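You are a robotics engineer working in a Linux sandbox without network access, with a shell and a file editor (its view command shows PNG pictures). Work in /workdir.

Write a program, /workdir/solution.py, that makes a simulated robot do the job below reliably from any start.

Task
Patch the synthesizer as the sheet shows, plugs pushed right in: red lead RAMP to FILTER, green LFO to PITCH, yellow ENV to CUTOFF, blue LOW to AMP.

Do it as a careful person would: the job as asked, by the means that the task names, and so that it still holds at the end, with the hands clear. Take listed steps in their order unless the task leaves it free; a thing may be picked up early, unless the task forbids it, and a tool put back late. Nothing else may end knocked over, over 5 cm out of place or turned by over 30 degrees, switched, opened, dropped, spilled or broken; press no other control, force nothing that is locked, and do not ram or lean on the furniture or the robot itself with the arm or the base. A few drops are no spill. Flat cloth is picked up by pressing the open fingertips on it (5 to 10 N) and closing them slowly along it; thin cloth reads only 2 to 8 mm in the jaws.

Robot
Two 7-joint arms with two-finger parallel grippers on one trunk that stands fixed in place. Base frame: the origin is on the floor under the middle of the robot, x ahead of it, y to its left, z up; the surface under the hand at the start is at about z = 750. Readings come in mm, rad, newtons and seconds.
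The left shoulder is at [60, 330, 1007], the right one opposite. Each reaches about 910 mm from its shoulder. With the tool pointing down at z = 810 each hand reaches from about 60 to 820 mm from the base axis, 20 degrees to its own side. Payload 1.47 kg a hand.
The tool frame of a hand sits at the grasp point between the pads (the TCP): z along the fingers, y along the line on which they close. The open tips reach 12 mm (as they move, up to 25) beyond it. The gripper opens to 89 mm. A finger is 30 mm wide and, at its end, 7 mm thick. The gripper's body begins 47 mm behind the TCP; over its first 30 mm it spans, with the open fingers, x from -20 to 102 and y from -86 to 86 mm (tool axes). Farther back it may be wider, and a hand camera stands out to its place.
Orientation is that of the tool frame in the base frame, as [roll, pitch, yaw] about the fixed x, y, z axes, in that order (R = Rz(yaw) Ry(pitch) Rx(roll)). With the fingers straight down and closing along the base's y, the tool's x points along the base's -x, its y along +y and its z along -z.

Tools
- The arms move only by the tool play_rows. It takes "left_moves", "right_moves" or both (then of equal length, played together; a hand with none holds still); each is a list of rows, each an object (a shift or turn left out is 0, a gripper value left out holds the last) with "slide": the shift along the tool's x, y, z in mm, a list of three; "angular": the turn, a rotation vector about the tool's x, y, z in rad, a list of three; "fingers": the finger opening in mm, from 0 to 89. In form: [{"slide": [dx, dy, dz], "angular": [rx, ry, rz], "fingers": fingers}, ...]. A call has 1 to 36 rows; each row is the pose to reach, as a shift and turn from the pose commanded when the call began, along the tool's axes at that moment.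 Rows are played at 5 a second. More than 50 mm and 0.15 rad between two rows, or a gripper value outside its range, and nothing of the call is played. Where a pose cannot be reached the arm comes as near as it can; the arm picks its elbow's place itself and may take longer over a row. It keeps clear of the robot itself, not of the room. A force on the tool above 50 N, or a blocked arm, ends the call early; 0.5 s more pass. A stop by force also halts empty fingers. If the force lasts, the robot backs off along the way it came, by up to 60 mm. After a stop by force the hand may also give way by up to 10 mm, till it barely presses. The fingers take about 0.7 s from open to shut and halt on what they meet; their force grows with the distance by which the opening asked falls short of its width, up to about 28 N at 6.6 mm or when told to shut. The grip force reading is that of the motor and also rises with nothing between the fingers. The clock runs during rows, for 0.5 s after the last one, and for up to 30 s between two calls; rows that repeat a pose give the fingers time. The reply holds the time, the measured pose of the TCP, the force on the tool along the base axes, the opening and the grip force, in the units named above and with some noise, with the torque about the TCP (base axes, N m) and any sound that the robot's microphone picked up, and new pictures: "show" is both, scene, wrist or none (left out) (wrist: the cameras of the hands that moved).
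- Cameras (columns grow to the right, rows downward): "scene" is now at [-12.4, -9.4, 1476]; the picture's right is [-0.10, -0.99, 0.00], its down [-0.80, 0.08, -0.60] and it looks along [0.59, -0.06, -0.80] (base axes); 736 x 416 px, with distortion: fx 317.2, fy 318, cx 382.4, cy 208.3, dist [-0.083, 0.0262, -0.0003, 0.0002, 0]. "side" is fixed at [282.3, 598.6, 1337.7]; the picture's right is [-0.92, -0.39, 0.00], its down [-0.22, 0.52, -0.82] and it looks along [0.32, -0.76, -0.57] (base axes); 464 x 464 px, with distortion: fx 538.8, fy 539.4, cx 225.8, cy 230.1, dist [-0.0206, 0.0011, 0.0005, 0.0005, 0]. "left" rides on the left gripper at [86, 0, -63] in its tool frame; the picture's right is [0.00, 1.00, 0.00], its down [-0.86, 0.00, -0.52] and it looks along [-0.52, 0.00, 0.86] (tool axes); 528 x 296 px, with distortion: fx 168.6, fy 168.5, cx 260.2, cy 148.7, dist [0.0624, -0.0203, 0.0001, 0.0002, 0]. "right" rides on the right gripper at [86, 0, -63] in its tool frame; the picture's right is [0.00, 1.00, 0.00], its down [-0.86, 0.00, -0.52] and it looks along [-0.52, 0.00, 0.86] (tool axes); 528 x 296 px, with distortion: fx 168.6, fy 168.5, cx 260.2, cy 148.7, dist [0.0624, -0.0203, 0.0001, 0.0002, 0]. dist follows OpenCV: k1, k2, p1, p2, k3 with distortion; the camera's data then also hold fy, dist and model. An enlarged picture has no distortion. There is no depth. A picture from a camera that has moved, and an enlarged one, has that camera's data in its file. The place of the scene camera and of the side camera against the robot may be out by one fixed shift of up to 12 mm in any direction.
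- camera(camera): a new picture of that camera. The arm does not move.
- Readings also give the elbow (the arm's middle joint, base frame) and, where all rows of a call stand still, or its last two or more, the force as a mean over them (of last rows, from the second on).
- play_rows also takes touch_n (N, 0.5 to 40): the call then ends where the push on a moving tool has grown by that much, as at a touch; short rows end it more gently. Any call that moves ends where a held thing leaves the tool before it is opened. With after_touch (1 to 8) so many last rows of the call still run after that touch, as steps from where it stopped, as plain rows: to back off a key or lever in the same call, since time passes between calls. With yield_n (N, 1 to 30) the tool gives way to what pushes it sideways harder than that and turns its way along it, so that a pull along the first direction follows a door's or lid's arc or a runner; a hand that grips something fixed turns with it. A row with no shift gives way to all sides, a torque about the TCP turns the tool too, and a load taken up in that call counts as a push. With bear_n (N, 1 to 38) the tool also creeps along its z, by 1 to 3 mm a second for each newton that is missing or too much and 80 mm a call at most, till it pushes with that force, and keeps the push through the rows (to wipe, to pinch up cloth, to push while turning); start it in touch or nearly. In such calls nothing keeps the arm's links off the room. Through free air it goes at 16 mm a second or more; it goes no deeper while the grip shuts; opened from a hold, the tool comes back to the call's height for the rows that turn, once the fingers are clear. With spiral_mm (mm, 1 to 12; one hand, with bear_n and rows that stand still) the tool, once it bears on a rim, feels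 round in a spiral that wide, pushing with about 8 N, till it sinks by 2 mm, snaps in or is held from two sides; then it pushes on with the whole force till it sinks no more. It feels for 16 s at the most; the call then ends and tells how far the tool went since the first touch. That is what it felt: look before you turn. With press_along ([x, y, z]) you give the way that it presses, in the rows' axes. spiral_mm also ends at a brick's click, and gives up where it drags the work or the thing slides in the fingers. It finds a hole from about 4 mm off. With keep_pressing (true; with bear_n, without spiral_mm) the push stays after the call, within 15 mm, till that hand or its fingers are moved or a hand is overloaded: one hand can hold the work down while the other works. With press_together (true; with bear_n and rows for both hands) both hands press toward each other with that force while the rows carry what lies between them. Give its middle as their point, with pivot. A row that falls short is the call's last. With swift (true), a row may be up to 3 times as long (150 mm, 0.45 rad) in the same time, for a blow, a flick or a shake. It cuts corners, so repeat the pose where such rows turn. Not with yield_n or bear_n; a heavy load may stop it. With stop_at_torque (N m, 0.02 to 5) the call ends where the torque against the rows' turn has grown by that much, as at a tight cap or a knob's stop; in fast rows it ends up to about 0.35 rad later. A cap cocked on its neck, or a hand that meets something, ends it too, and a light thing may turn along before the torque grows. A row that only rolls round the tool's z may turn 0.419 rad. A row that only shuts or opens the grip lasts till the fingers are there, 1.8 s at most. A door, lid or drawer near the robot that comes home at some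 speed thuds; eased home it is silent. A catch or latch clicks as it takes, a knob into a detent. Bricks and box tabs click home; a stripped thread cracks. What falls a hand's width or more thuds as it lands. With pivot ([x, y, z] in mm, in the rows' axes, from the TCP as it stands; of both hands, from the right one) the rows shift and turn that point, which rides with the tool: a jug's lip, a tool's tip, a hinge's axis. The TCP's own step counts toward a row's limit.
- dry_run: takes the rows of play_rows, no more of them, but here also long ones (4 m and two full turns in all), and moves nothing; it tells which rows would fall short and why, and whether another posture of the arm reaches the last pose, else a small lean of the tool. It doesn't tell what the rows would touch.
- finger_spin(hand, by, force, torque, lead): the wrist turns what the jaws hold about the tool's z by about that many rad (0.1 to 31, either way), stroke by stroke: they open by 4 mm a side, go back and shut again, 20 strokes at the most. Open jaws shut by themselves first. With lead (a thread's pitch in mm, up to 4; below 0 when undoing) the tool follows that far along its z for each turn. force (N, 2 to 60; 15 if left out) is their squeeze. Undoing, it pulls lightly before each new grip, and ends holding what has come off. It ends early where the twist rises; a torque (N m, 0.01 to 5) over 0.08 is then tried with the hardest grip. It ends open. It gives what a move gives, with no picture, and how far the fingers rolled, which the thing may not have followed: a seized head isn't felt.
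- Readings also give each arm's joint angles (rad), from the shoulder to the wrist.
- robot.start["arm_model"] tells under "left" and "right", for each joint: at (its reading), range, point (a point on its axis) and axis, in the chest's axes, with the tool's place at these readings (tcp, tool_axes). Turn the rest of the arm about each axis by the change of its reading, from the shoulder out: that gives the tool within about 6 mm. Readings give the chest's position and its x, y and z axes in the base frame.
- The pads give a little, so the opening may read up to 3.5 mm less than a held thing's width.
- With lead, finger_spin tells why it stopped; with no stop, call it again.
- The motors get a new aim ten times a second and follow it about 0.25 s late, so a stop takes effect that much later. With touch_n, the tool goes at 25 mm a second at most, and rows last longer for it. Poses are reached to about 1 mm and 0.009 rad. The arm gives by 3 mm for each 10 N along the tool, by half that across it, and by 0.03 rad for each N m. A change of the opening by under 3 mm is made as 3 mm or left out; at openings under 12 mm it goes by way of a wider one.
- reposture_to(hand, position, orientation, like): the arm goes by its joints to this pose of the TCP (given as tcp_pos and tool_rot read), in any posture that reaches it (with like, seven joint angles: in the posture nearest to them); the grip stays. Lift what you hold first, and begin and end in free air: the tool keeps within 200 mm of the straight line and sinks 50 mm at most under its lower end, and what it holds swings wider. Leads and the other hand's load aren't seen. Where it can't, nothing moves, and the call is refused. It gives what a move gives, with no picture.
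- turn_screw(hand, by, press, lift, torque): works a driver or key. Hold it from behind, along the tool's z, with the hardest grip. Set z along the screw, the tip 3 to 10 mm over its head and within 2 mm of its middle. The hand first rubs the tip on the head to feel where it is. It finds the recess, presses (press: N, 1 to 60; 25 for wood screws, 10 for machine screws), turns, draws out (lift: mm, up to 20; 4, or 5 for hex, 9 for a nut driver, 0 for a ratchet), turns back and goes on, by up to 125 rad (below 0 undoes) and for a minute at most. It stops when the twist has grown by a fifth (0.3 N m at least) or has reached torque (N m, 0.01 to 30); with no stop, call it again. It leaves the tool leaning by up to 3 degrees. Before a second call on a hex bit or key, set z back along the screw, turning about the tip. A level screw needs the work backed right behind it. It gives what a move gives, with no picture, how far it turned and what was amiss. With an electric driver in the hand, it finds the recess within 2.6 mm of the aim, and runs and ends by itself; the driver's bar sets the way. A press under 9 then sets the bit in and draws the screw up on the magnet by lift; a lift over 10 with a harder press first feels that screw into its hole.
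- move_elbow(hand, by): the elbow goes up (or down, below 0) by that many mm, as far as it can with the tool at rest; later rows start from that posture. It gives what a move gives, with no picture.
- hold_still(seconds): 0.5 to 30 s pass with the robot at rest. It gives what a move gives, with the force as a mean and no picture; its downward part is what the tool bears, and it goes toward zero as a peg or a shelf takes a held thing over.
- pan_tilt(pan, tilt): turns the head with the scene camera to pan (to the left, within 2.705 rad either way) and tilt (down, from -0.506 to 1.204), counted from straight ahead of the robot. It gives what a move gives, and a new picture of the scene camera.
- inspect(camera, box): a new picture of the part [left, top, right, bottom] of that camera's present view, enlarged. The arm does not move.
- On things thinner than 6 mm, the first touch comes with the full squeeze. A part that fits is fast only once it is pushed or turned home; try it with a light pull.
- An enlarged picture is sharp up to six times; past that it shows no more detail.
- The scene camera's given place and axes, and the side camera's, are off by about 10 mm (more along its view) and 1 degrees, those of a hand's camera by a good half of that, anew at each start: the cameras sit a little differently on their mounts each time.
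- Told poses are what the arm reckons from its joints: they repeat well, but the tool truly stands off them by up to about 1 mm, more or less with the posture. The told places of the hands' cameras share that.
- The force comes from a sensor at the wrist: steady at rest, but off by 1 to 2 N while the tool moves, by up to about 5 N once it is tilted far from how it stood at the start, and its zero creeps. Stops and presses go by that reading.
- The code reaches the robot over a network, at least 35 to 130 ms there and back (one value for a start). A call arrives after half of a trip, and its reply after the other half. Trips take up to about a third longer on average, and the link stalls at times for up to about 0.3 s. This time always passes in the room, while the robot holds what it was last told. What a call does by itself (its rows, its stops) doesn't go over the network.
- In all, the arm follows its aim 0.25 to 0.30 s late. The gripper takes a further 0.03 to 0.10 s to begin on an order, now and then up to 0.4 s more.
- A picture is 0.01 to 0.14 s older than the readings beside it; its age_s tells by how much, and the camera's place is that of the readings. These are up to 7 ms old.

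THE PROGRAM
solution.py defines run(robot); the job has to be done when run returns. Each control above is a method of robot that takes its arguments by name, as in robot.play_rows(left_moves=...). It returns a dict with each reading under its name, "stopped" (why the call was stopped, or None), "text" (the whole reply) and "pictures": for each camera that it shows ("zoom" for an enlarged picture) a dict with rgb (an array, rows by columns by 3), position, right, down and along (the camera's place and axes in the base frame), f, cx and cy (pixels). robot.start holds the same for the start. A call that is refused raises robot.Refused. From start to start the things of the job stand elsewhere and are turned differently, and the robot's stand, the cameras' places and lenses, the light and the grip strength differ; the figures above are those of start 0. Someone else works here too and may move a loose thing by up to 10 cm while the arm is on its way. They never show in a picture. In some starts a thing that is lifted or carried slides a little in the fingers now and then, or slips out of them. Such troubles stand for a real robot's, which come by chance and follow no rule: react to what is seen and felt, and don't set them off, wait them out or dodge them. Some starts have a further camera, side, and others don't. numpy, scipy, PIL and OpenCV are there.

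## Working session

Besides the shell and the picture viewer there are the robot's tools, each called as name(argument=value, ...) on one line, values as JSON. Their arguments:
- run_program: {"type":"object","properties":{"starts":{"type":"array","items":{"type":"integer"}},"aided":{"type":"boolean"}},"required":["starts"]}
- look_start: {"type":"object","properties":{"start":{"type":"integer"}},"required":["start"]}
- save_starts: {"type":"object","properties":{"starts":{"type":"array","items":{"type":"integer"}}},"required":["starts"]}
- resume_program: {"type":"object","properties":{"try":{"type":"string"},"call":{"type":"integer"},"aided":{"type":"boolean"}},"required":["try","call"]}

Start 0 reads:
time: 0.0
left_tcp_pos: [383.0, 83.5, 1061.3]
left_tool_rot: [3.142, 0.0, -3.14]
left_wrist_force: [0.0, 0.0, 0.0]
left_wrist_torque: [0.0, 0.0, 0.0]
left_opening: 88.8
left_grasp_force: 0.0
left_joint angles: [0.735, -0.25, -0.073, 2.03, -0.019, 1.36, -2.471]
left_elbow: [46.9, 347.0, 1304.0]
right_tcp_pos: [457.0, -303.6, 1047.9]
right_tool_rot: [-3.141, 0.0, -3.142]
right_wrist_force: [0.0, 0.0, 0.0]
right_wrist_torque: [0.0, 0.0, 0.0]
right_opening: 88.8
right_grasp_force: 0.1
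right_joint angles: [1.119, -0.466, -0.859, 2.079, -0.353, 1.391, -2.758]
right_elbow: [51.9, -437.9, 1284.1]
chest position: [-0.1, -0.1, 1006.8]
chest axes: [[1.0, 0.0004, 0.0], [-0.0004, 1.0, 0.0], [0.0, 0.0, 1.0]]
head pan, tilt: [-0.105, 0.93]
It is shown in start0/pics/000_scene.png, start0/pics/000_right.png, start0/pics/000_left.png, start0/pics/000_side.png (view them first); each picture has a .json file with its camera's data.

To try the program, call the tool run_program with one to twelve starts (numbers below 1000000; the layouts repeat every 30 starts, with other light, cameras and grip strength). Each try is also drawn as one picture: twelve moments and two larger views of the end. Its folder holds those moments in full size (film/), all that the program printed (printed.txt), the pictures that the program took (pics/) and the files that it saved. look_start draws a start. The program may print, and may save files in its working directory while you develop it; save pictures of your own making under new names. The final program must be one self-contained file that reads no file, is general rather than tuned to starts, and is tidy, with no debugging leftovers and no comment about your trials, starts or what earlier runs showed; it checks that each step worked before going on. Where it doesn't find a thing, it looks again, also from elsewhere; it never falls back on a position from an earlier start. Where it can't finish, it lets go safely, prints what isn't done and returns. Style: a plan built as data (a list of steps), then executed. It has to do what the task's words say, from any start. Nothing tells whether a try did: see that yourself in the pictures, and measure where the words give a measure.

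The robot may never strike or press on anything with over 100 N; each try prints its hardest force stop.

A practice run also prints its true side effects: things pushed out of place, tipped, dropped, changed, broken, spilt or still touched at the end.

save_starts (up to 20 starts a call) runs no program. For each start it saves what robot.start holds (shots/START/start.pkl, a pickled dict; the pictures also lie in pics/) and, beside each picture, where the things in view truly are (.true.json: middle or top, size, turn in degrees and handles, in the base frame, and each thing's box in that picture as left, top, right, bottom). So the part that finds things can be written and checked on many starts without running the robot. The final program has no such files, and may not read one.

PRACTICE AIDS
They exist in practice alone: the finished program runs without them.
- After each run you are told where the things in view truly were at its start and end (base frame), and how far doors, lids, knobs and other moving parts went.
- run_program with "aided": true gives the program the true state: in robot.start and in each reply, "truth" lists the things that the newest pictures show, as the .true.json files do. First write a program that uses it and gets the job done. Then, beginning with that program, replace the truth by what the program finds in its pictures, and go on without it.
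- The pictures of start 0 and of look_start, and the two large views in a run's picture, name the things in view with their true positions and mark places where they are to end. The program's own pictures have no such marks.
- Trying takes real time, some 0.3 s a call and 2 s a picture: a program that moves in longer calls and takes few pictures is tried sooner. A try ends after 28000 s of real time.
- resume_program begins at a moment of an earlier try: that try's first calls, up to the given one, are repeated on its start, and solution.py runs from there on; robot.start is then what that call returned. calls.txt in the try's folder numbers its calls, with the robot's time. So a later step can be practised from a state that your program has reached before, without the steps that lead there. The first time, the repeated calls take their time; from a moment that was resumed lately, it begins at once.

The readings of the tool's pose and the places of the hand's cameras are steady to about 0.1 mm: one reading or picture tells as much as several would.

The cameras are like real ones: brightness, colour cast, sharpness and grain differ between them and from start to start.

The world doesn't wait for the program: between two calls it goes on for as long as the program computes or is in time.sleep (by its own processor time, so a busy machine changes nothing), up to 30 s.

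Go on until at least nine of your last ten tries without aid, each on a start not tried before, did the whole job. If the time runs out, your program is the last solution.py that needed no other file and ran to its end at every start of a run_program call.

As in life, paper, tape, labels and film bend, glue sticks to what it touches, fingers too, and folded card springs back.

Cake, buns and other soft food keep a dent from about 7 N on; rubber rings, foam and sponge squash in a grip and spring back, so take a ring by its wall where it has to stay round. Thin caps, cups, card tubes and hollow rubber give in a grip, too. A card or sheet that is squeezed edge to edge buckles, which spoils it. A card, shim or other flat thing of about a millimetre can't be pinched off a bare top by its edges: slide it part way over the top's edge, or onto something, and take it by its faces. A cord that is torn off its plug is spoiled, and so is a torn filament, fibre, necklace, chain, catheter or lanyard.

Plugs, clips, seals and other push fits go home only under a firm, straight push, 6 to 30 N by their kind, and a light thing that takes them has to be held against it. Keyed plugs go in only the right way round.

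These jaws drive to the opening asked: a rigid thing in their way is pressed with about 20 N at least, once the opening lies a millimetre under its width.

```bash
cd /workdir; ls -laR . | head -50; cat start0/pics/*.json; nproc; free -g; python3 -c "import cv2, scipy, numpy; print(cv2.__version__, scipy.__version__, numpy.__version__)"
```

```text
.:
total 16
drwxr-xr-x  4 agent agent 4096 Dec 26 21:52 .
drwxr-xr-x 22 root  root  4096 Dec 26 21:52 ..
drwxr-xr-x  2 agent agent 4096 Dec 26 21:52 pics
drwxr-xr-x  3 agent agent 4096 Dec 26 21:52 start0

./pics:
total 8
drwxr-xr-x 2 agent agent 4096 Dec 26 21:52 .
drwxr-xr-x 4 agent agent 4096 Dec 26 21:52 ..

./start0:
total 12
drwxr-xr-x 3 agent agent 4096 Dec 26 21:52 .
drwxr-xr-x 4 agent agent 4096 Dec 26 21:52 ..
drwxr-xr-x 2 agent agent 4096 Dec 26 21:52 pics

./start0/pics:
total 1180
drwxr-xr-x 2 agent agent   4096 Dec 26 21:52 .
drwxr-xr-x 3 agent agent   4096 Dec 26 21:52 ..
-rw-r--r-- 1 agent agent    271 Jan  1  1970 000_left.json
-rw-r--r-- 1 agent agent 223682 Jan  1  1970 000_left.png
-rw-r--r-- 1 agent agent    274 Jan  1  1970 000_right.json
-rw-r--r-- 1 agent agent 236074 Jan  1  1970 000_right.png
-rw-r--r-- 1 agent agent    274 Jan  1  1970 000_scene.json
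-rw-r--r-- 1 agent agent 373312 Jan  1  1970 000_scene.png
-rw-r--r-- 1 agent agent    275 Jan  1  1970 000_side.json
-rw-r--r-- 1 agent agent 342757 Jan  1  1970 000_side.png
{"position": [296.4, 83.2, 1125.3], "right": [-0.0019, 1.0, -0.0006], "down": [0.8561, 0.0019, 0.5168], "along": [0.5168, 0.0004, -0.8561], "f": 168.6, "cx": 260.2, "cy": 148.7, "fy": 168.5, "dist": [0.0624, -0.0203, 0.0001, 0.0002, 0], "model": "radial", "age_s": 0.036}{"position": [371.5, -302.8, 1110.6], "right": [0.0003, 1.0, -0.0004], "down": [0.8562, -0.0001, 0.5166], "along": [0.5166, -0.0005, -0.8562], "f": 168.6, "cx": 260.2, "cy": 148.7, "fy": 168.5, "dist": [0.0624, -0.0203, 0.0001, 0.0002, 0], "model": "radial", "age_s": 0.052}{"position": [-12.4, -9.4, 1476.0], "right": [-0.1044, -0.9945, 0.0], "down": [-0.7972, 0.0837, -0.5979], "along": [0.5946, -0.0624, -0.8016], "f": 317.2, "cx": 382.4, "cy": 208.3, "fy": 318.0, "dist": [-0.083, 0.0262, -0.0003, 0.0002, 0], "model": "radial", "age_s": 0.022}{"position": [282.3, 598.6, 1337.7], "right": [-0.9198, -0.3925, 0.0], "down": [-0.2233, 0.5233, -0.8224], "along": [0.3228, -0.7564, -0.5689], "f": 538.8, "cx": 225.8, "cy": 230.1, "fy": 539.4, "dist": [-0.0206, 0.0011, 0.0005, 0.0005, 0], "model": "radial", "age_s": 0.036}2
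               total        used        free      shared  buff/cache   available
Mem:               3           0           3           0           0           3
Swap:              0           0           0
4.12.0 1.16.1 2.3.5
```

View /workdir/start0/pics/000_scene.png

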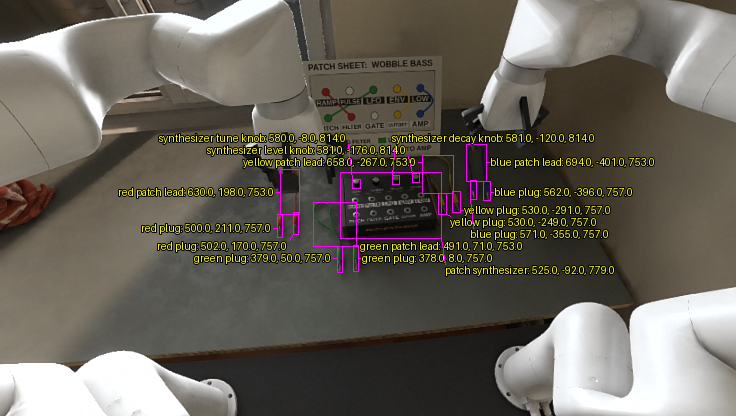

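View /workdir/start0/pics/000_right.png

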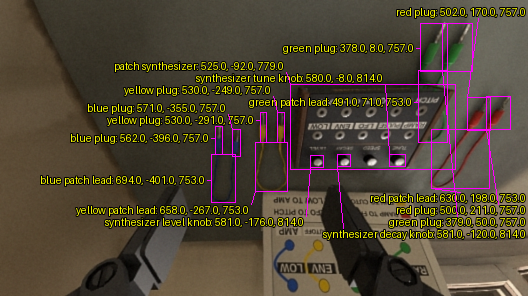

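View /workdir/start0/pics/000_left.png

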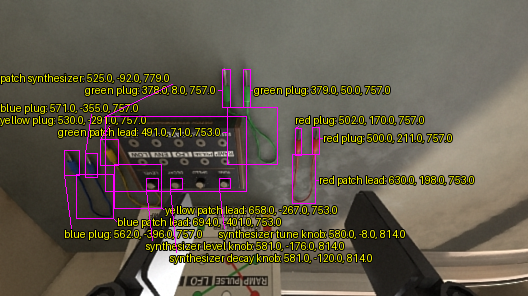

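View /workdir/start0/pics/000_side.png

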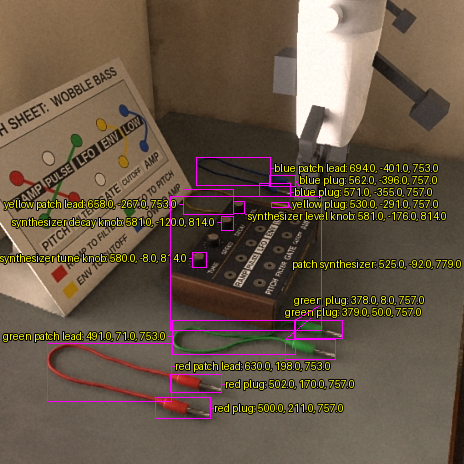

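save_starts(starts=[0,1,2,3,4,5,6,7,8,9,10,11,12,13,14,15,16,17,18,19])

```text
shots/0: start.pkl, pics/000_scene.true.json, pics/000_right.true.json, pics/000_left.true.json, pics/000_side.true.json
shots/1: start.pkl, pics/000_scene.true.json, pics/000_right.true.json, pics/000_left.true.json, pics/000_side.true.json
shots/2: start.pkl, pics/000_scene.true.json, pics/000_right.true.json, pics/000_left.true.json, pics/000_side.true.json
shots/3: start.pkl, pics/000_scene.true.json, pics/000_right.true.json, pics/000_left.true.json, pics/000_side.true.json
shots/4: start.pkl, pics/000_scene.true.json, pics/000_right.true.json, pics/000_left.true.json, pics/000_side.true.json
shots/5: start.pkl, pics/000_scene.true.json, pics/000_right.true.json, pics/000_left.true.json, pics/000_side.true.json
shots/6: start.pkl, pics/000_scene.true.json, pics/000_right.true.json, pics/000_left.true.json, pics/000_side.true.json
shots/7: start.pkl, pics/000_scene.true.json, pics/000_right.true.json, pics/000_left.true.json, pics/000_side.true.json
shots/8: start.pkl, pics/000_scene.true.json, pics/000_right.true.json, pics/000_left.true.json, pics/000_side.true.json
shots/9: start.pkl, pics/000_scene.true.json, pics/000_right.true.json, pics/000_left.true.json, pics/000_side.true.json
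shots/10: start.pkl, pics/000_scene.true.json, pics/000_right.true.json, pics/000_left.true.json, pics/000_side.true.json
shots/11: start.pkl, pics/000_scene.true.json, pics/000_right.true.json, pics/000_left.true.json, pics/000_side.true.json
shots/12: start.pkl, pics/000_scene.true.json, pics/000_right.true.json, pics/000_left.true.json, pics/000_side.true.json
shots/13: start.pkl, pics/000_scene.true.json, pics/000_right.true.json, pics/000_left.true.json, pics/000_side.true.json
shots/14: start.pkl, pics/000_scene.true.json, pics/000_right.true.json, pics/000_left.true.json, pics/000_side.true.json
shots/15: start.pkl, pics/000_scene.true.json, pics/000_right.true.json, pics/000_left.true.json, pics/000_side.true.json
shots/16: start.pkl, pics/000_scene.true.json, pics/000_right.true.json, pics/000_left.true.json, pics/000_side.true.json
shots/17: start.pkl, pics/000_scene.true.json, pics/000_right.true.json, pics/000_left.true.json, pics/000_side.true.json
shots/18: start.pkl, pics/000_scene.true.json, pics/000_right.true.json, pics/000_left.true.json, pics/000_side.true.json
shots/19: start.pkl, pics/000_scene.true.json, pics/000_right.true.json, pics/000_left.true.json, pics/000_side.true.json
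```

save_starts(starts=[20,21,22,23,24,25,26,27,28,29])

```text
shots/20: start.pkl, pics/000_scene.true.json, pics/000_right.true.json, pics/000_left.true.json, pics/000_side.true.json
shots/21: start.pkl, pics/000_scene.true.json, pics/000_right.true.json, pics/000_left.true.json, pics/000_side.true.json
shots/22: start.pkl, pics/000_scene.true.json, pics/000_right.true.json, pics/000_left.true.json, pics/000_side.true.json
shots/23: start.pkl, pics/000_scene.true.json, pics/000_right.true.json, pics/000_left.true.json, pics/000_side.true.json
shots/24: start.pkl, pics/000_scene.true.json, pics/000_right.true.json, pics/000_left.true.json, pics/000_side.true.json
shots/25: start.pkl, pics/000_scene.true.json, pics/000_right.true.json, pics/000_left.true.json, pics/000_side.true.json
shots/26: start.pkl, pics/000_scene.true.json, pics/000_right.true.json, pics/000_left.true.json, pics/000_side.true.json
shots/27: start.pkl, pics/000_scene.true.json, pics/000_right.true.json, pics/000_left.true.json, pics/000_side.true.json
shots/28: start.pkl, pics/000_scene.true.json, pics/000_right.true.json, pics/000_left.true.json, pics/000_side.true.json
shots/29: start.pkl, pics/000_scene.true.json, pics/000_right.true.json, pics/000_left.true.json, pics/000_side.true.json
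```

```bash
cd /workdir; ls -R shots/0; cat shots/0/pics/000_scene.true.json; python3 -c "
import pickle
s=pickle.load(open('shots/0/start.pkl','rb'))
for k,v in s.items():
    if k=='pictures':
        for c,p in v.items(): print(c,{a:(b if a!='rgb' else b.shape) for a,b in p.items()})
    else: print(k,':',v)
"
```

```text
shots/0:
pics
start.pkl

shots/0/pics:
000_left.json
000_left.png
000_left.true.json
000_right.json
000_right.png
000_right.true.json
000_scene.json
000_scene.png
000_scene.true.json
000_side.json
000_side.png
000_side.true.json
{"time_s": 0.0, "things": [{"name": "red patch lead", "centre": [630.0, 198.0, 753.0], "corners": [[534.0, 214.0, 757.0], [537.0, 172.0, 757.0], [710.0, 184.0, 752.0], [708.0, 216.0, 752.0]], "top_z": 757.0, "box": [280, 169, 299, 214]}, {"name": "red plug", "centre": [500.0, 211.0, 757.0], "size": [14.0, 14.0, 73.0], "yaw": 94.0, "tilt": 90, "foot_top_z": [750.0, 764.0], "box": [277, 214, 282, 237]}, {"name": "red plug", "centre": [502.0, 170.0, 757.0], "size": [14.0, 14.0, 73.0], "yaw": 94.0, "tilt": 90, "foot_top_z": [750.0, 764.0], "box": [293, 212, 298, 234]}, {"name": "green patch lead", "centre": [491.0, 71.0, 753.0], "corners": [[413.0, 49.0, 757.0], [413.0, 8.0, 757.0], [568.0, 93.0, 752.0], [555.0, 118.0, 752.0]], "top_z": 757.0, "box": [313, 202, 356, 246]}, {"name": "green plug", "centre": [379.0, 50.0, 757.0], "size": [14.0, 14.0, 73.0], "yaw": 89.0, "tilt": 90, "foot_top_z": [750.0, 764.0], "box": [337, 246, 342, 272]}, {"name": "green plug", "centre": [378.0, 8.0, 757.0], "size": [14.0, 14.0, 73.0], "yaw": 89.0, "tilt": 90, "foot_top_z": [750.0, 764.0], "box": [353, 245, 358, 271]}, {"name": "yellow patch lead", "centre": [658.0, -267.0, 753.0], "corners": [[565.0, -249.0, 757.0], [565.0, -291.0, 757.0], [723.0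, -291.0, 752.0], [727.0, -241.0, 752.0]], "top_z": 757.0, "box": [422, 155, 453, 193]}, {"name": "yellow plug", "centre": [530.0, -249.0, 757.0], "size": [14.0, 14.0, 73.0], "yaw": 90.0, "tilt": 90, "foot_top_z": [750.0, 764.0], "box": [438, 193, 446, 214]}, {"name": "yellow plug", "centre": [530.0, -291.0, 757.0], "size": [14.0, 14.0, 73.0], "yaw": 90.0, "tilt": 90, "foot_top_z": [750.0, 764.0], "box": [452, 191, 460, 212]}, {"name": "blue patch lead", "centre": [694.0, -401.0, 753.0], "corners": [[596.0, -403.0, 757.0], [766.0, -435.0, 752.0], [773.0, -399.0, 752.0], [604.0, -362.0, 757.0]], "top_z": 757.0, "box": [466, 144, 486, 181]}, {"name": "blue plug", "centre": [571.0, -355.0, 757.0], "size": [14.0, 14.0, 73.0], "yaw": 78.0, "tilt": 90, "foot_top_z": [750.0, 764.0], "box": [470, 180, 476, 199]}, {"name": "blue plug", "centre": [562.0, -396.0, 757.0], "size": [14.0, 14.0, 73.0], "yaw": 79.0, "tilt": 90, "foot_top_z": [750.0, 764.0], "box": [483, 181, 490, 200]}, {"name": "synthesizer level knob", "centre": [581.0, -176.0, 814.0], "handles": [[581.0, -176.0, 816.0]], "moves": "turns", "axis": [0.0, 0.0, -1.0], "pivot": [581.0, -176.0, 806.0], "now": 135.0, "shut_open": [0.0, 270.0], "box": [412, 173, 419, 182]}, {"name": "synthesizer decay knob", "centre": [581.0, -120.0, 814.0], "handles": [[581.0, -120.0, 816.0]], "moves": "turns", "axis": [0.0, 0.0, -1.0], "pivot": [581.0, -120.0, 806.0], "now": 135.0, "shut_open": [0.0, 270.0], "box": [392, 175, 399, 184]}, {"name": "synthesizer tune knob", "centre": [580.0, -8.0, 814.0], "handles": [[580.0, -8.0, 816.0]], "moves": "turns", "axis": [0.0, 0.0, -1.0], "pivot": [580.0, -8.0, 806.0], "now": 135.0, "shut_open": [0.0, 270.0], "box": [352, 179, 360, 188]}, {"name": "patch synthesizer", "centre": [525.0, -92.0, 779.0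], "size": [258.0, 169.0, 58.0], "yaw": -90.0, "tilt": 0, "foot_top_z": [750.0, 808.0], "box": [340, 172, 441, 238]}]}stopped : None
text : time: 0.0
left_tcp_pos: [383.0, 83.5, 1061.3]
left_tool_rot: [3.142, 0.0, -3.14]
left_wrist_force: [0.0, 0.0, 0.0]
left_wrist_torque: [0.0, 0.0, 0.0]
left_opening: 88.8
left_grasp_force: 0.0
left_joint angles: [0.735, -0.25, -0.073, 2.03, -0.019, 1.36, -2.471]
left_elbow: [46.9, 347.0, 1304.0]
right_tcp_pos: [457.0, -303.6, 1047.9]
right_tool_rot: [-3.141, 0.0, -3.142]
right_wrist_force: [0.0, 0.0, 0.0]
right_wrist_torque: [0.0, 0.0, 0.0]
right_opening: 88.8
right_grasp_force: 0.1
right_joint angles: [1.119, -0.466, -0.859, 2.079, -0.353, 1.391, -2.758]
right_elbow: [51.9, -437.9, 1284.1]
chest position: [-0.1, -0.1, 1006.8]
chest axes: [[1.0, 0.0004, 0.0], [-0.0004, 1.0, 0.0], [0.0, 0.0, 1.0]]
head pan, tilt: [-0.105, 0.93]
time : 0.0
left_tcp_pos : [383.0, 83.5, 1061.3]
left_tool_rot : [3.142, 0.0, -3.14]
left_wrist_force : [0.0, 0.0, 0.0]
left_wrist_torque : [0.0, 0.0, 0.0]
left_opening : 88.8
left_grasp_force : 0.0
left_joint angles : [0.735, -0.25, -0.073, 2.03, -0.019, 1.36, -2.471]
left_elbow : [46.9, 347.0, 1304.0]
right_tcp_pos : [457.0, -303.6, 1047.9]
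right_tool_rot : [-3.141, 0.0, -3.142]
right_wrist_force : [0.0, 0.0, 0.0]
right_wrist_torque : [0.0, 0.0, 0.0]
right_opening : 88.8
right_grasp_force : 0.1
right_joint angles : [1.119, -0.466, -0.859, 2.079, -0.353, 1.391, -2.758]
right_elbow : [51.9, -437.9, 1284.1]
chest position : [-0.1, -0.1, 1006.8]
chest axes : [[1.0, 0.0004, 0.0], [-0.0004, 1.0, 0.0], [0.0, 0.0, 1.0]]
head pan, tilt : [-0.105, 0.93]
scene {'position': array([ -12.4,   -9.4, 1476. ]), 'right': array([-0.1044, -0.9945,  0.    ]), 'down': array([-0.7972,  0.0837, -0.5979]), 'along': array([ 0.5946, -0.0624, -0.8016]), 'f': 317.2, 'cx': 382.4, 'cy': 208.3, 'fy': 318.0, 'dist': array([-0.083 ,  0.0262, -0.0003,  0.0002,  0.    ]), 'model': 'radial', 'age_s': 0.022, 'rgb': (416, 736, 3)}
right {'position': array([ 371.5, -302.8, 1110.6]), 'right': array([ 3.e-04,  1.e+00, -4.e-04]), 'down': array([ 8.562e-01, -1.000e-04,  5.166e-01]), 'along': array([ 5.166e-01, -5.000e-04, -8.562e-01]), 'f': 168.6, 'cx': 260.2, 'cy': 148.7, 'fy': 168.5, 'dist': array([ 0.0624, -0.0203,  0.0001,  0.0002,  0.    ]), 'model': 'radial', 'age_s': 0.052, 'rgb': (296, 528, 3)}
left {'position': array([ 296.4,   83.2, 1125.3]), 'right': array([-1.9e-03,  1.0e+00, -6.0e-04]), 'down': array([0.8561, 0.0019, 0.5168]), 'along': array([ 5.168e-01,  4.000e-04, -8.561e-01]), 'f': 168.6, 'cx': 260.2, 'cy': 148.7, 'fy': 168.5, 'dist': array([ 0.0624, -0.0203,  0.0001,  0.0002,  0.    ]), 'model': 'radial', 'age_s': 0.036, 'rgb': (296, 528, 3)}
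side {'position': array([ 282.3,  598.6, 1337.7]), 'right': array([-0.9198, -0.3925,  0.    ]), 'down': array([-0.2233,  0.5233, -0.8224]), 'along': array([ 0.3228, -0.7564, -0.5689]), 'f': 538.8, 'cx': 225.8, 'cy': 230.1, 'fy': 539.4, 'dist': array([-0.0206,  0.0011,  0.0005,  0.0005,  0.    ]), 'model': 'radial', 'age_s': 0.036, 'rgb': (464, 464, 3)}
arm_model : {'left': {'at': [0.73531, -0.24888, -0.07295, 2.02964, -0.0185, 1.35926, -2.47191], 'range': [[-3.05433, 3.05433], [-2.02458, 2.05949], [-3.05433, 3.05433], [-0.05236, 3.15905], [-3.05433, 3.05433], [-1.65806, 3.10669], [-3.05433, 3.05433]], 'point': [[60.0, 330.0, 0.0], [60.0, 330.0, 0.0], [6.5, 378.4, 284.0], [46.7, 347.2, 296.9], [323.1, 130.7, 301.0], [323.1, 130.7, 301.0], [382.8, 83.5, 204.1]], 'axis': [[0.0, 0.0, -1.0], [0.6709, 0.7416, 0.0], [0.1826, -0.1652, -0.9692], [0.6167, 0.787, -0.018], [-0.7674, 0.6061, 0.2091], [0.6198, 0.7848, 0.0001], [-0.0007, 0.0005, 1.0]], 'slides': [False, False, False, False, False, False, False], 'tcp': [383.0, 83.5, 54.3], 'tool_axes': [[-1.0, -0.0012, -0.0007], [-0.0012, 1.0, -0.0005], [0.0007, -0.0005, -1.0]]}, 'right': {'at': [1.11911, -0.46583, -0.858, 2.07904, -0.35325, 1.39138, -2.75797], 'range': [[-3.05433, 3.05433], [-2.02458, 2.05949], [-3.05433, 3.05433], [-0.05236, 3.15905], [-3.05433, 3.05433], [-1.65806, 3.10669], [-3.05433, 3.05433]], 'point': [[60.0, -330.0, 0.0], [60.0, -330.0, 0.0], [2.6, -448.4, 261.8], [51.7, -438.1, 277.2], [386.3, -332.3, 287.7], [386.3, -332.3, 287.7], [456.9, -303.9, 190.7]], 'axis': [[0.0, 0.0, 1.0], [-0.8997, 0.4364, 0.0], [-0.196, -0.4041, 0.8934], [-0.2934, 0.8936, 0.3398], [0.9128, 0.3675, -0.1783], [-0.3736, 0.9276, -0.0006], [0.0004, -0.0005, -1.0]], 'slides': [False, False, False, False, False, False, False], 'tcp': [456.9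, -304.0, 40.9], 'tool_axes': [[-1.0, 0.0008, -0.0004], [0.0008, 1.0, -0.0005], [0.0004, -0.0005, -1.0]]}}
```

```bash
cd /workdir; mkdir -p tmp; cat > tmp/ov.py <<'E'
import json,pickle,cv2,numpy as np,glob
ims=[]
for s in range(30):
    st=pickle.load(open(f'shots/{s}/start.pkl','rb'))
    th={}
    allth=[]
    for f in sorted(glob.glob(f'shots/{s}/pics/*.true.json')):
        for t in json.load(open(f))['things']:
            k=(t['name'],tuple(t['centre']))
            if k not in th: th[k]=t
    print('==',s,list(st['pictures']),st['left_tcp_pos'],st['right_tcp_pos'],st['chest position'],st['head pan, tilt'])
    o=[]
    for k,t in th.items():
        if 'plug' in k[0]: o.append(f"{k[0][0]}{tuple(int(x) for x in k[1])}/{int(t['yaw'])}")
        elif k[0]=='patch synthesizer': print('   synth',k[1],t['size'],t['yaw'])
        elif 'lead' in k[0] or 'knob' in k[0]: pass
        else: print('   other',t)
    print('   ',' '.join(o))
    im=st['pictures']['scene']['rgb'][:,:,::-1].copy()
    cv2.putText(im,str(s),(5,25),0,1,(0,255,255),2)
    ims.append(im)
for k in range(0,30,6):
    g=np.vstack([np.hstack(ims[k+2*i:k+2*i+2]) for i in range(3)])
    cv2.imwrite(f'tmp/ov{k//6}.png',g)
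E
python3 tmp/ov.py
```

```text
== 0 ['scene', 'right', 'left', 'side'] [383.0, 83.5, 1061.3] [457.0, -303.6, 1047.9] [-0.1, -0.1, 1006.8] [-0.105, 0.93]
   synth (525.0, -92.0, 779.0) [258.0, 169.0, 58.0] -90.0
    r(500, 211, 757)/94 r(502, 170, 757)/94 g(379, 50, 757)/89 g(378, 8, 757)/89 y(530, -249, 757)/90 y(530, -291, 757)/90 b(571, -355, 757)/78 b(562, -396, 757)/79
== 1 ['scene', 'right', 'left', 'side'] [458.6, 62.5, 989.8] [400.8, -231.9, 1047.7] [-0.2, -0.0, 1007.1] [-0.113, 0.939]
   synth (539.0, -139.0, 779.0) [258.0, 169.0, 58.0] -88.0
    r(387, 127, 757)/127 r(412, 94, 757)/127 g(637, 87, 757)/87 g(635, 45, 757)/87 y(399, -257, 757)/69 y(384, -296, 757)/69 b(527, -416, 757)/74 b(516, -456, 757)/74
== 2 ['scene', 'right', 'left', 'side'] [404.0, 225.7, 1031.8] [425.2, -182.7, 1049.7] [-0.1, 0.1, 1007.0] [0.054, 0.909]
    r(431, 262, 757)/101 r(439, 220, 757)/101 g(644, 242, 757)/82 g(638, 201, 757)/82 y(598, -143, 757)/93 y(601, -187, 757)/94 b(463, -208, 757)/122 b(485, -244, 757)/122
== 3 ['scene', 'right', 'left', 'side'] [428.4, 174.4, 1010.5] [427.3, -178.5, 1047.7] [0.0, -0.0, 1006.9] [-0.419, 0.817]
   synth (608.0, -25.0, 779.0) [258.0, 169.0, 58.0] -94.0
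    r(445, 235, 757)/89 r(445, 193, 757)/89 g(475, 151, 757)/72 g(462, 111, 757)/72 y(444, -172, 757)/124 y(467, -206, 757)/124 b(469, -264, 757)/85 b(465, -306, 757)/85
== 4 ['scene', 'right', 'left', 'side'] [401.8, 230.3, 1044.6] [445.0, -129.1, 1054.5] [0.0, 0.1, 1007.0] [0.108, 0.969]
   synth (549.0, 20.0, 779.0) [258.0, 169.0, 58.0] -97.0
    r(476, 315, 757)/103 r(486, 274, 757)/103 g(486, 227, 757)/88 g(484, 185, 757)/88 y(536, -146, 757)/88 y(534, -188, 757)/88 b(410, -232, 757)/66 b(393, -270, 757)/66
== 5 ['scene', 'right', 'left', 'side'] [429.1, 247.1, 1099.7] [377.6, -106.0, 1085.1] [0.0, 0.1, 1007.1] [-0.112, 0.88]
   synth (672.0, 19.0, 779.0) [258.0, 169.0, 58.0] -97.0
    r(494, 317, 757)/87 r(492, 275, 757)/87 g(481, 117, 757)/110 g(495, 78, 757)/110 y(502, -97, 757)/94 y(504, -139, 757)/94 b(627, -267, 757)/66 b(610, -305, 757)/66
== 6 ['scene', 'right', 'left', 'side'] [407.0, 220.3, 1090.7] [436.8, -154.7, 1059.1] [-0.0, -0.0, 1006.9] [-0.068, 0.915]
   synth (608.0, 10.0, 779.0) [258.0, 169.0, 58.0] -91.0
    r(462, 240, 757)/104 r(473, 199, 757)/104 g(561, 251, 757)/90 g(567, 207, 757)/88 y(662, -151, 757)/77 y(652, -193, 757)/77 b(539, -265, 757)/109 b(553, -305, 757)/109
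== 7 ['scene', 'right', 'left', 'side'] [435.2, 158.4, 1070.5] [406.2, -222.0, 1083.8] [0.0, -0.1, 1006.9] [0.124, 0.955]
   synth (570.0, -23.0, 779.0) [258.0, 169.0, 58.0] -87.0
    r(378, 215, 757)/115 r(396, 177, 757)/115 g(590, 183, 757)/81 g(583, 142, 757)/81 y(393, -83, 757)/79 y(384, -124, 757)/79 b(417, -201, 757)/97 b(421, -242, 757)/97
== 8 ['scene', 'right', 'left', 'side'] [376.4, 109.1, 1067.2] [420.1, -194.7, 1076.2] [-0.0, -0.1, 1007.1] [-0.065, 0.895]
   synth (531.0, -76.0, 779.0) [258.0, 169.0, 58.0] -88.0
    r(594, 226, 757)/108 r(607, 186, 757)/108 g(497, 164, 757)/80 g(490, 123, 757)/80 y(549, -242, 757)/91 y(550, -284, 757)/91 b(626, -339, 757)/61 b(605, -375, 757)/61
== 9 ['scene', 'right', 'left', 'side'] [422.5, 188.6, 1010.6] [435.3, -156.2, 1043.7] [-0.1, 0.1, 1007.1] [0.286, 0.946]
   synth (597.0, 75.0, 779.0) [258.0, 169.0, 58.0] -93.0
    r(471, 391, 757)/114 r(488, 352, 757)/114 g(476, 285, 757)/126 g(501, 251, 757)/126 y(422, -6, 757)/90 y(421, -48, 757)/90 b(493, -136, 757)/98 b(499, -178, 757)/98
== 10 ['scene', 'right', 'left', 'side'] [358.9, 155.5, 1116.2] [412.8, -209.6, 1071.5] [0.1, 0.1, 1007.0] [0.028, 0.895]
   synth (575.0, -25.0, 779.0) [258.0, 169.0, 58.0] -92.0
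    r(572, 305, 757)/73 r(560, 265, 757)/73 g(437, 174, 757)/80 g(430, 133, 757)/80 y(562, -188, 757)/101 y(570, -229, 757)/101 b(466, -311, 757)/73 b(453, -351, 757)/73
== 11 ['scene', 'right', 'left', 'side'] [447.2, 118.0, 1047.6] [414.1, -206.7, 1028.4] [0.0, 0.0, 1007.3] [0.11, 0.894]
   synth (626.0, -35.0, 779.0) [258.0, 169.0, 58.0] -93.0
    r(582, 259, 757)/107 r(595, 219, 757)/107 g(671, 171, 757)/85 g(668, 129, 757)/85 y(555, -191, 757)/92 y(554, -221, 757)/88 b(577, -280, 757)/108 b(593, -319, 757)/113
== 12 ['scene', 'right', 'left', 'side'] [450.1, 106.5, 1049.7] [383.4, -258.5, 1054.5] [0.0, 0.1, 1007.1] [-0.255, 0.956]
   synth (554.0, -72.0, 779.0) [258.0, 169.0, 58.0] -93.0
    r(457, 228, 757)/62 r(433, 195, 757)/57 g(460, 138, 757)/80 g(457, 97, 757)/82 y(445, -263, 757)/59 y(423, -299, 757)/59 b(545, -343, 757)/127 b(571, -376, 757)/127
== 13 ['scene', 'right', 'left', 'side'] [433.5, 161.9, 1028.7] [421.7, -268.5, 1027.4] [-0.1, -0.0, 1006.9] [-0.126, 0.922]
   synth (503.0, -82.0, 779.0) [258.0, 169.0, 58.0] -87.0
    r(591, 222, 757)/65 r(573, 184, 757)/65 g(425, 126, 757)/72 g(411, 84, 757)/72 y(587, -247, 757)/102 y(595, -288, 757)/102 b(492, -317, 757)/126 b(517, -351, 757)/126
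== 14 ['scene', 'right', 'left', 'side'] [356.7, 161.3, 1114.8] [446.2, -122.8, 1049.9] [-0.1, 0.1, 1007.0] [0.171, 0.92]
   synth (613.0, 28.0, 779.0) [258.0, 169.0, 58.0] -89.0
    r(598, 317, 757)/64 r(580, 279, 757)/65 g(608, 229, 757)/87 g(605, 188, 757)/87 y(454, -62, 757)/111 y(469, -101, 757)/111 b(465, -196, 757)/105 b(476, -236, 757)/105
== 15 ['scene', 'right', 'left', 'side'] [372.7, 117.6, 1104.5] [357.7, -158.8, 1102.0] [-0.0, 0.1, 1007.0] [0.052, 0.885]
    r(642, 252, 757)/120 r(664, 216, 757)/120 g(610, 121, 757)/97 g(615, 80, 757)/97 y(509, -216, 757)/84 y(505, -258, 757)/84 b(694, -354, 757)/59 b(672, -390, 757)/59
== 16 ['scene', 'right', 'left', 'side'] [451.5, 665.9, 1059.8] [576.8, -318.0, 1019.3] [-0.1, -0.0, 1006.9] [-0.223, 0.777]
   synth (632.0, -28.0, 779.0) [258.0, 169.0, 58.0] -82.0
    r(736, 299, 757)/52 r(710, 266, 757)/52 g(657, 184, 757)/73 g(644, 144, 757)/73 y(626, -199, 757)/93 y(628, -241, 757)/94 b(481, -275, 757)/107 b(493, -315, 757)/107
== 17 ['scene', 'right', 'left', 'side'] [447.4, 119.9, 1011.3] [407.7, -220.4, 1031.0] [-0.1, -0.1, 1006.7] [-0.169, 0.887]
   synth (684.0, -76.0, 779.0) [258.0, 169.0, 58.0] -89.0
    r(490, 178, 757)/100 r(497, 137, 757)/100 g(517, 39, 758)/96 g(522, -3, 758)/95 y(492, -164, 757)/106 y(504, -205, 757)/106 b(590, -329, 757)/125 b(614, -364, 757)/125
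== 18 ['scene', 'right', 'left', 'side'] [370.2, 128.1, 1093.2] [376.0, -109.1, 1105.2] [0.1, -0.1, 1006.9] [0.094, 0.89]
   synth (608.0, 13.0, 779.0) [258.0, 169.0, 58.0] -92.0
    r(458, 250, 757)/66 r(441, 212, 757)/66 g(466, 153, 757)/70 g(452, 113, 757)/70 y(678, -155, 757)/103 y(687, -195, 757)/103 b(612, -276, 757)/102 b(621, -317, 757)/102
== 19 ['scene', 'right', 'left', 'side'] [434.5, 159.4, 1051.8] [562.2, -304.4, 1018.6] [0.0, 0.1, 1006.9] [-0.185, 0.956]
   synth (538.0, -81.0, 779.0) [258.0, 169.0, 58.0] -98.0
    r(381, 137, 757)/100 r(388, 96, 757)/100 g(578, 134, 757)/69 g(563, 95, 757)/69 y(467, -248, 757)/92 y(468, -290, 757)/92 b(598, -336, 757)/58 b(576, -372, 757)/58
== 20 ['scene', 'right', 'left', 'side'] [440.8, 141.8, 1045.2] [418.6, -197.2, 1015.6] [0.1, -0.0, 1006.9] [0.077, 0.949]
   synth (532.0, -41.0, 779.0) [258.0, 169.0, 58.0] -91.0
    r(605, 278, 757)/60 r(584, 242, 757)/60 g(468, 173, 757)/86 g(465, 131, 757)/86 y(536, -197, 757)/90 y(536, -239, 757)/90 b(391, -204, 757)/67 b(374, -242, 757)/67
== 21 ['scene', 'right', 'left', 'side'] [437.3, 153.0, 1038.4] [424.4, -185.8, 1049.8] [-0.1, -0.0, 1007.0] [-0.068, 0.874]
   synth (652.0, 20.0, 779.0) [258.0, 169.0, 58.0] -90.0
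    r(699, 308, 757)/67 r(682, 270, 757)/67 g(498, 209, 757)/111 g(514, 171, 757)/111 y(511, -114, 757)/79 y(503, -155, 757)/79 b(740, -209, 757)/97 b(746, -251, 757)/97
== 22 ['scene', 'right', 'left', 'side'] [367.9, 134.5, 1106.4] [426.8, -179.0, 1012.7] [-0.1, -0.0, 1006.8] [0.023, 0.857]
   synth (542.0, -25.0, 779.0) [258.0, 169.0, 58.0] -94.0
    r(548, 281, 757)/116 r(567, 244, 757)/116 g(579, 176, 757)/87 g(577, 134, 757)/87 y(537, -186, 757)/85 y(533, -227, 757)/85 b(609, -304, 757)/76 b(598, -344, 757)/76
== 23 ['scene', 'right', 'left', 'side'] [383.7, 74.0, 1117.2] [424.9, -260.8, 1011.5] [-0.1, 0.2, 1006.8] [-0.112, 0.909]
   synth (618.0, -135.0, 779.0) [258.0, 169.0, 58.0] -92.0
    r(667, 168, 757)/74 r(656, 128, 757)/74 g(471, 52, 757)/69 g(456, 13, 757)/69 y(450, -220, 758)/87 y(448, -261, 757)/87 b(647, -422, 757)/103 b(657, -462, 757)/103
== 24 ['scene', 'right', 'left', 'side'] [445.4, 126.0, 1055.1] [411.3, -340.5, 1063.7] [0.0, 0.0, 1007.1] [-0.122, 0.941]
    r(604, 162, 757)/76 r(594, 121, 757)/76 g(403, -58, 757)/79 g(395, -99, 757)/79 y(420, -282, 757)/110 y(435, -321, 757)/110 b(590, -372, 757)/86 b(587, -413, 757)/86
== 25 ['scene', 'right', 'left', 'side'] [392.1, 246.0, 1051.8] [450.5, -107.0, 1022.6] [-0.0, -0.0, 1006.9] [0.14, 0.888]
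   synth (634.0, 64.0, 779.0) [258.0, 169.0, 58.0] -90.0
    r(699, 386, 757)/92 r(700, 345, 757)/92 g(643, 272, 757)/103 g(652, 231, 757)/103 y(659, -94, 757)/79 y(651, -136, 757)/79 b(481, -108, 757)/81 b(475, -149, 757)/81
== 26 ['scene', 'right', 'left', 'side'] [418.3, 197.6, 1070.3] [436.7, -252.0, 1091.9] [0.1, 0.2, 1007.1] [-0.03, 0.948]
    r(453, 280, 757)/103 r(463, 240, 757)/103 g(615, 184, 757)/63 g(596, 147, 757)/63 y(452, -190, 757)/79 y(444, -231, 757)/79 b(400, -285, 757)/75 b(389, -325, 757)/75
== 27 ['scene', 'right', 'left', 'side'] [364.9, 142.1, 1087.3] [417.7, -198.4, 1038.4] [-0.0, 0.0, 1007.1] [-0.065, 0.92]
   synth (561.0, -78.0, 779.0) [258.0, 169.0, 58.0] -82.0
    r(379, 97, 757)/129 r(406, 64, 757)/129 g(542, 149, 757)/100 g(549, 108, 757)/100 y(488, -244, 757)/89 y(487, -286, 757)/89 b(406, -353, 757)/123 b(429, -389, 757)/123
== 28 ['scene', 'right', 'left', 'side'] [441.0, 140.2, 1065.5] [363.5, -144.7, 1117.2] [0.1, 0.1, 1006.9] [-0.094, 0.883]
   synth (628.0, -37.0, 779.0) [258.0, 169.0, 58.0] -89.0
    r(599, 304, 757)/83 r(594, 263, 757)/83 g(560, 171, 757)/58 g(538, 136, 758)/58 y(446, -158, 757)/78 y(437, -199, 757)/78 b(612, -332, 757)/122 b(635, -368, 757)/122
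== 29 ['scene', 'right', 'left', 'side'] [368.3, 133.0, 1116.3] [427.6, -176.5, 1056.3] [0.1, 0.1, 1007.0] [-0.031, 0.864]
   synth (687.0, -37.0, 779.0) [258.0, 169.0, 58.0] -94.0
    r(544, 262, 757)/114 r(561, 223, 757)/114 g(494, 124, 757)/85 g(490, 83, 757)/85 y(539, -186, 757)/106 y(550, -227, 757)/106 b(623, -312, 757)/91 b(623, -354, 757)/91
```

View /workdir/tmp/ov0.png

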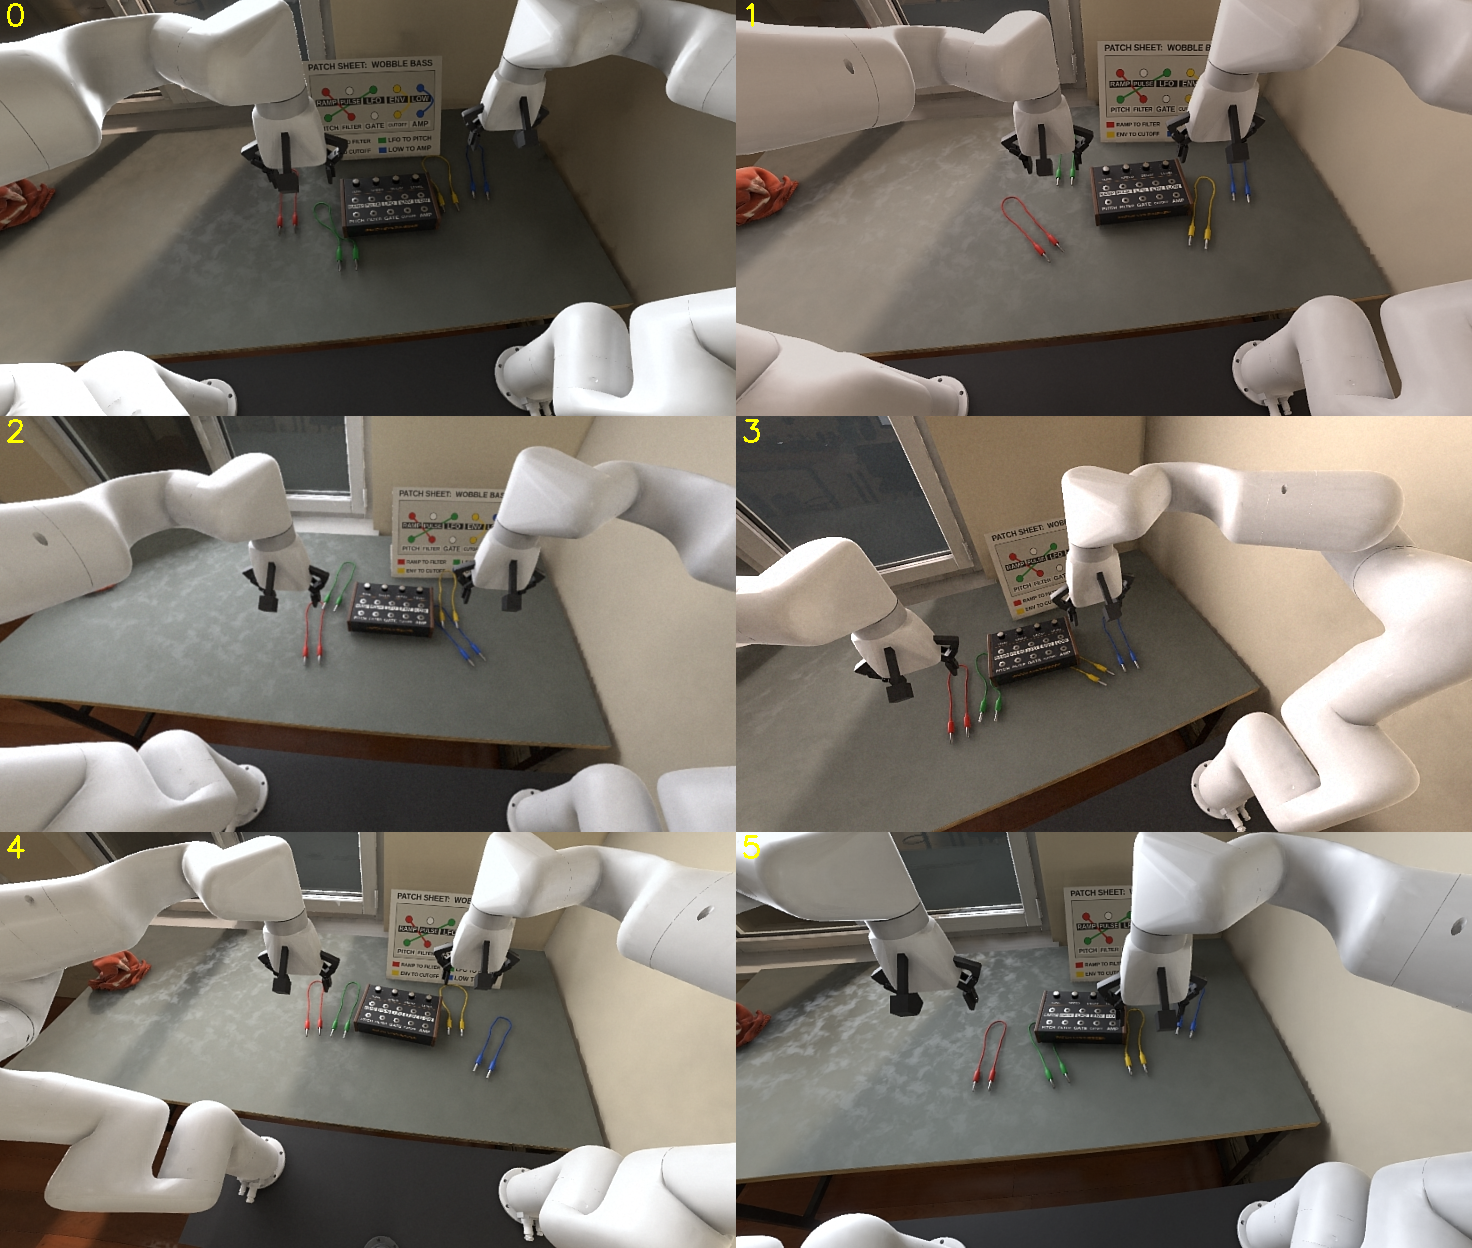

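View /workdir/tmp/ov1.png

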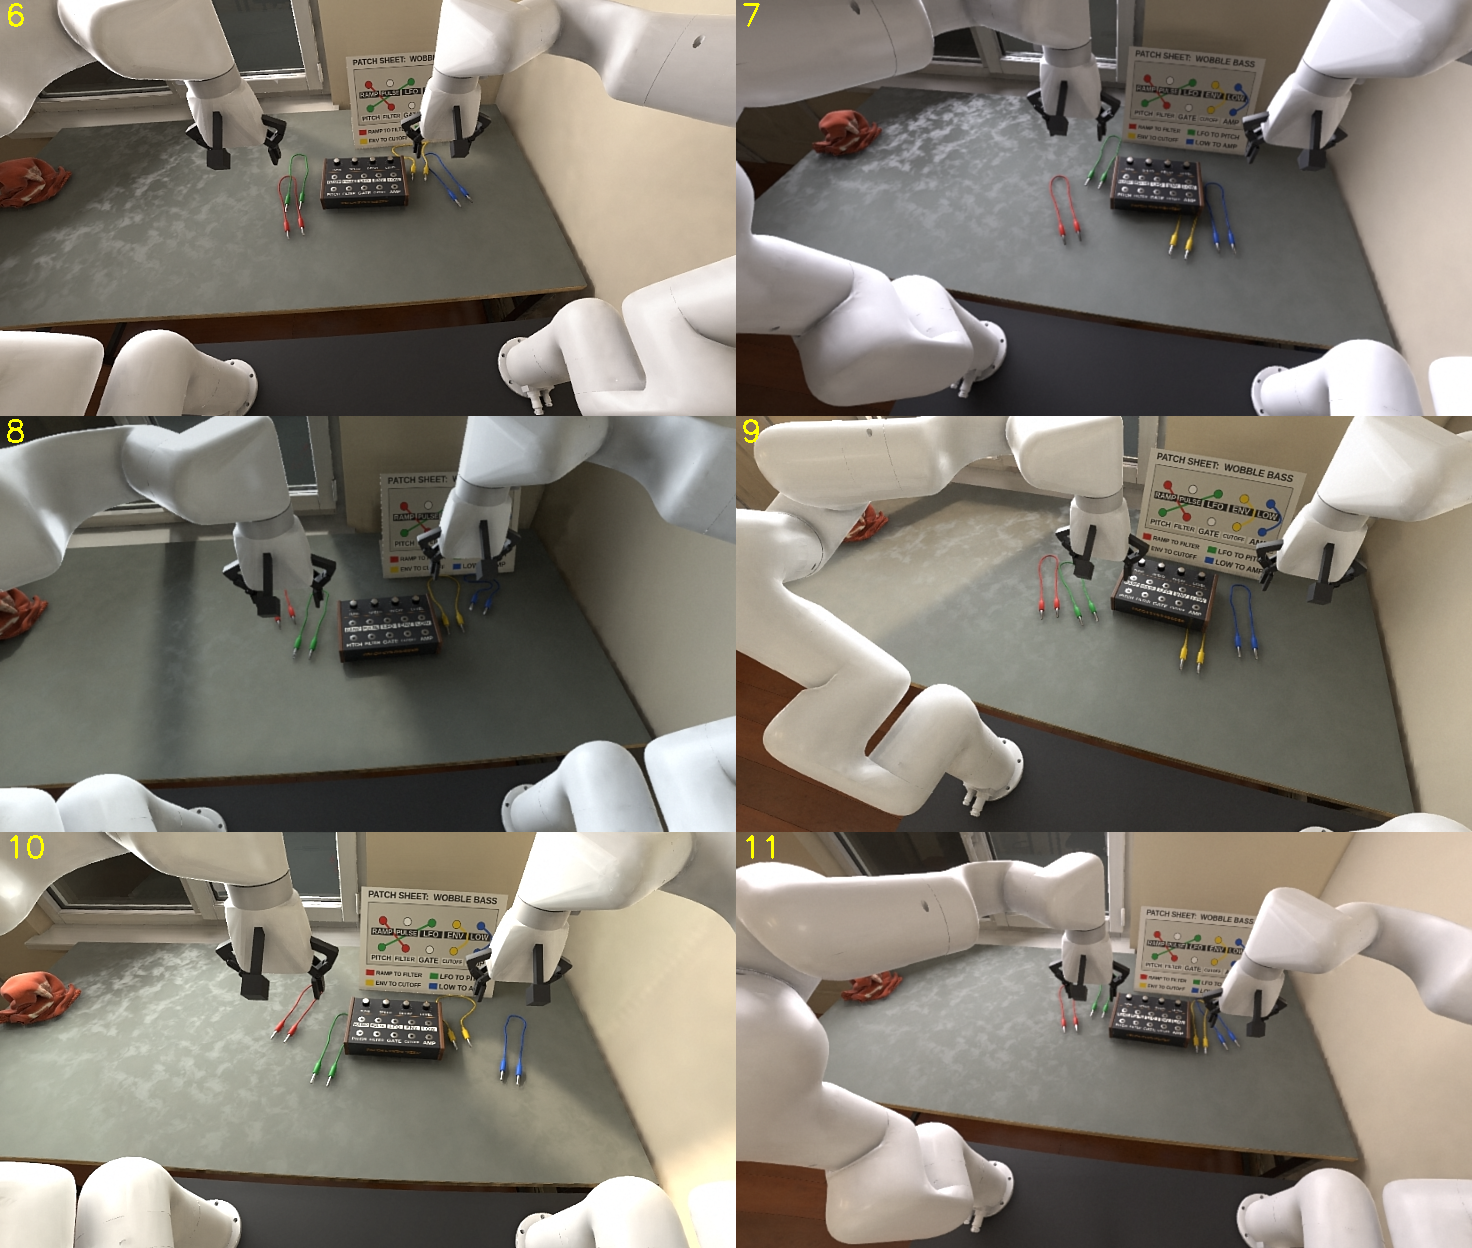

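```bash
cd /workdir; cat > tmp/ov2.py <<'E'
import json,pickle,cv2,numpy as np,glob
def proj(p,P):
    R=np.array([p['right'],p['down'],p['along']]);q=(P-p['position'])@R.T
    x,y=q[...,0]/q[...,2],q[...,1]/q[...,2];r2=x*x+y*y;k=p['dist'];f=1+k[0]*r2+k[1]*r2*r2
    return np.stack([x*f*p['f']+p['cx'],y*f*p['fy']+p['cy']],-1),q[...,2]
ims=[]
for s in range(12,30):
    st=pickle.load(open(f'shots/{s}/start.pkl','rb'))
    p=st['pictures']['scene']
    X,Y=np.meshgrid(np.arange(950,300,-2.),np.arange(480,-520,-2.),indexing='ij')
    uv,_=proj(p,np.stack([X,Y,X*0+755],-1))
    im=cv2.remap(p['rgb'][:,:,::-1],uv[...,0].astype('f4'),uv[...,1].astype('f4'),cv2.INTER_CUBIC)
    cv2.putText(im,str(s),(5,25),0,1,(0,255,255),2)
    ims.append(im)
for k in range(2):
    cv2.imwrite(f'tmp/ov{k}.png',np.vstack([np.hstack(ims[9*k+3*i:9*k+3*i+3]) for i in range(3)]))
E
python3 tmp/ov2.py
```

```text
(no output)
```

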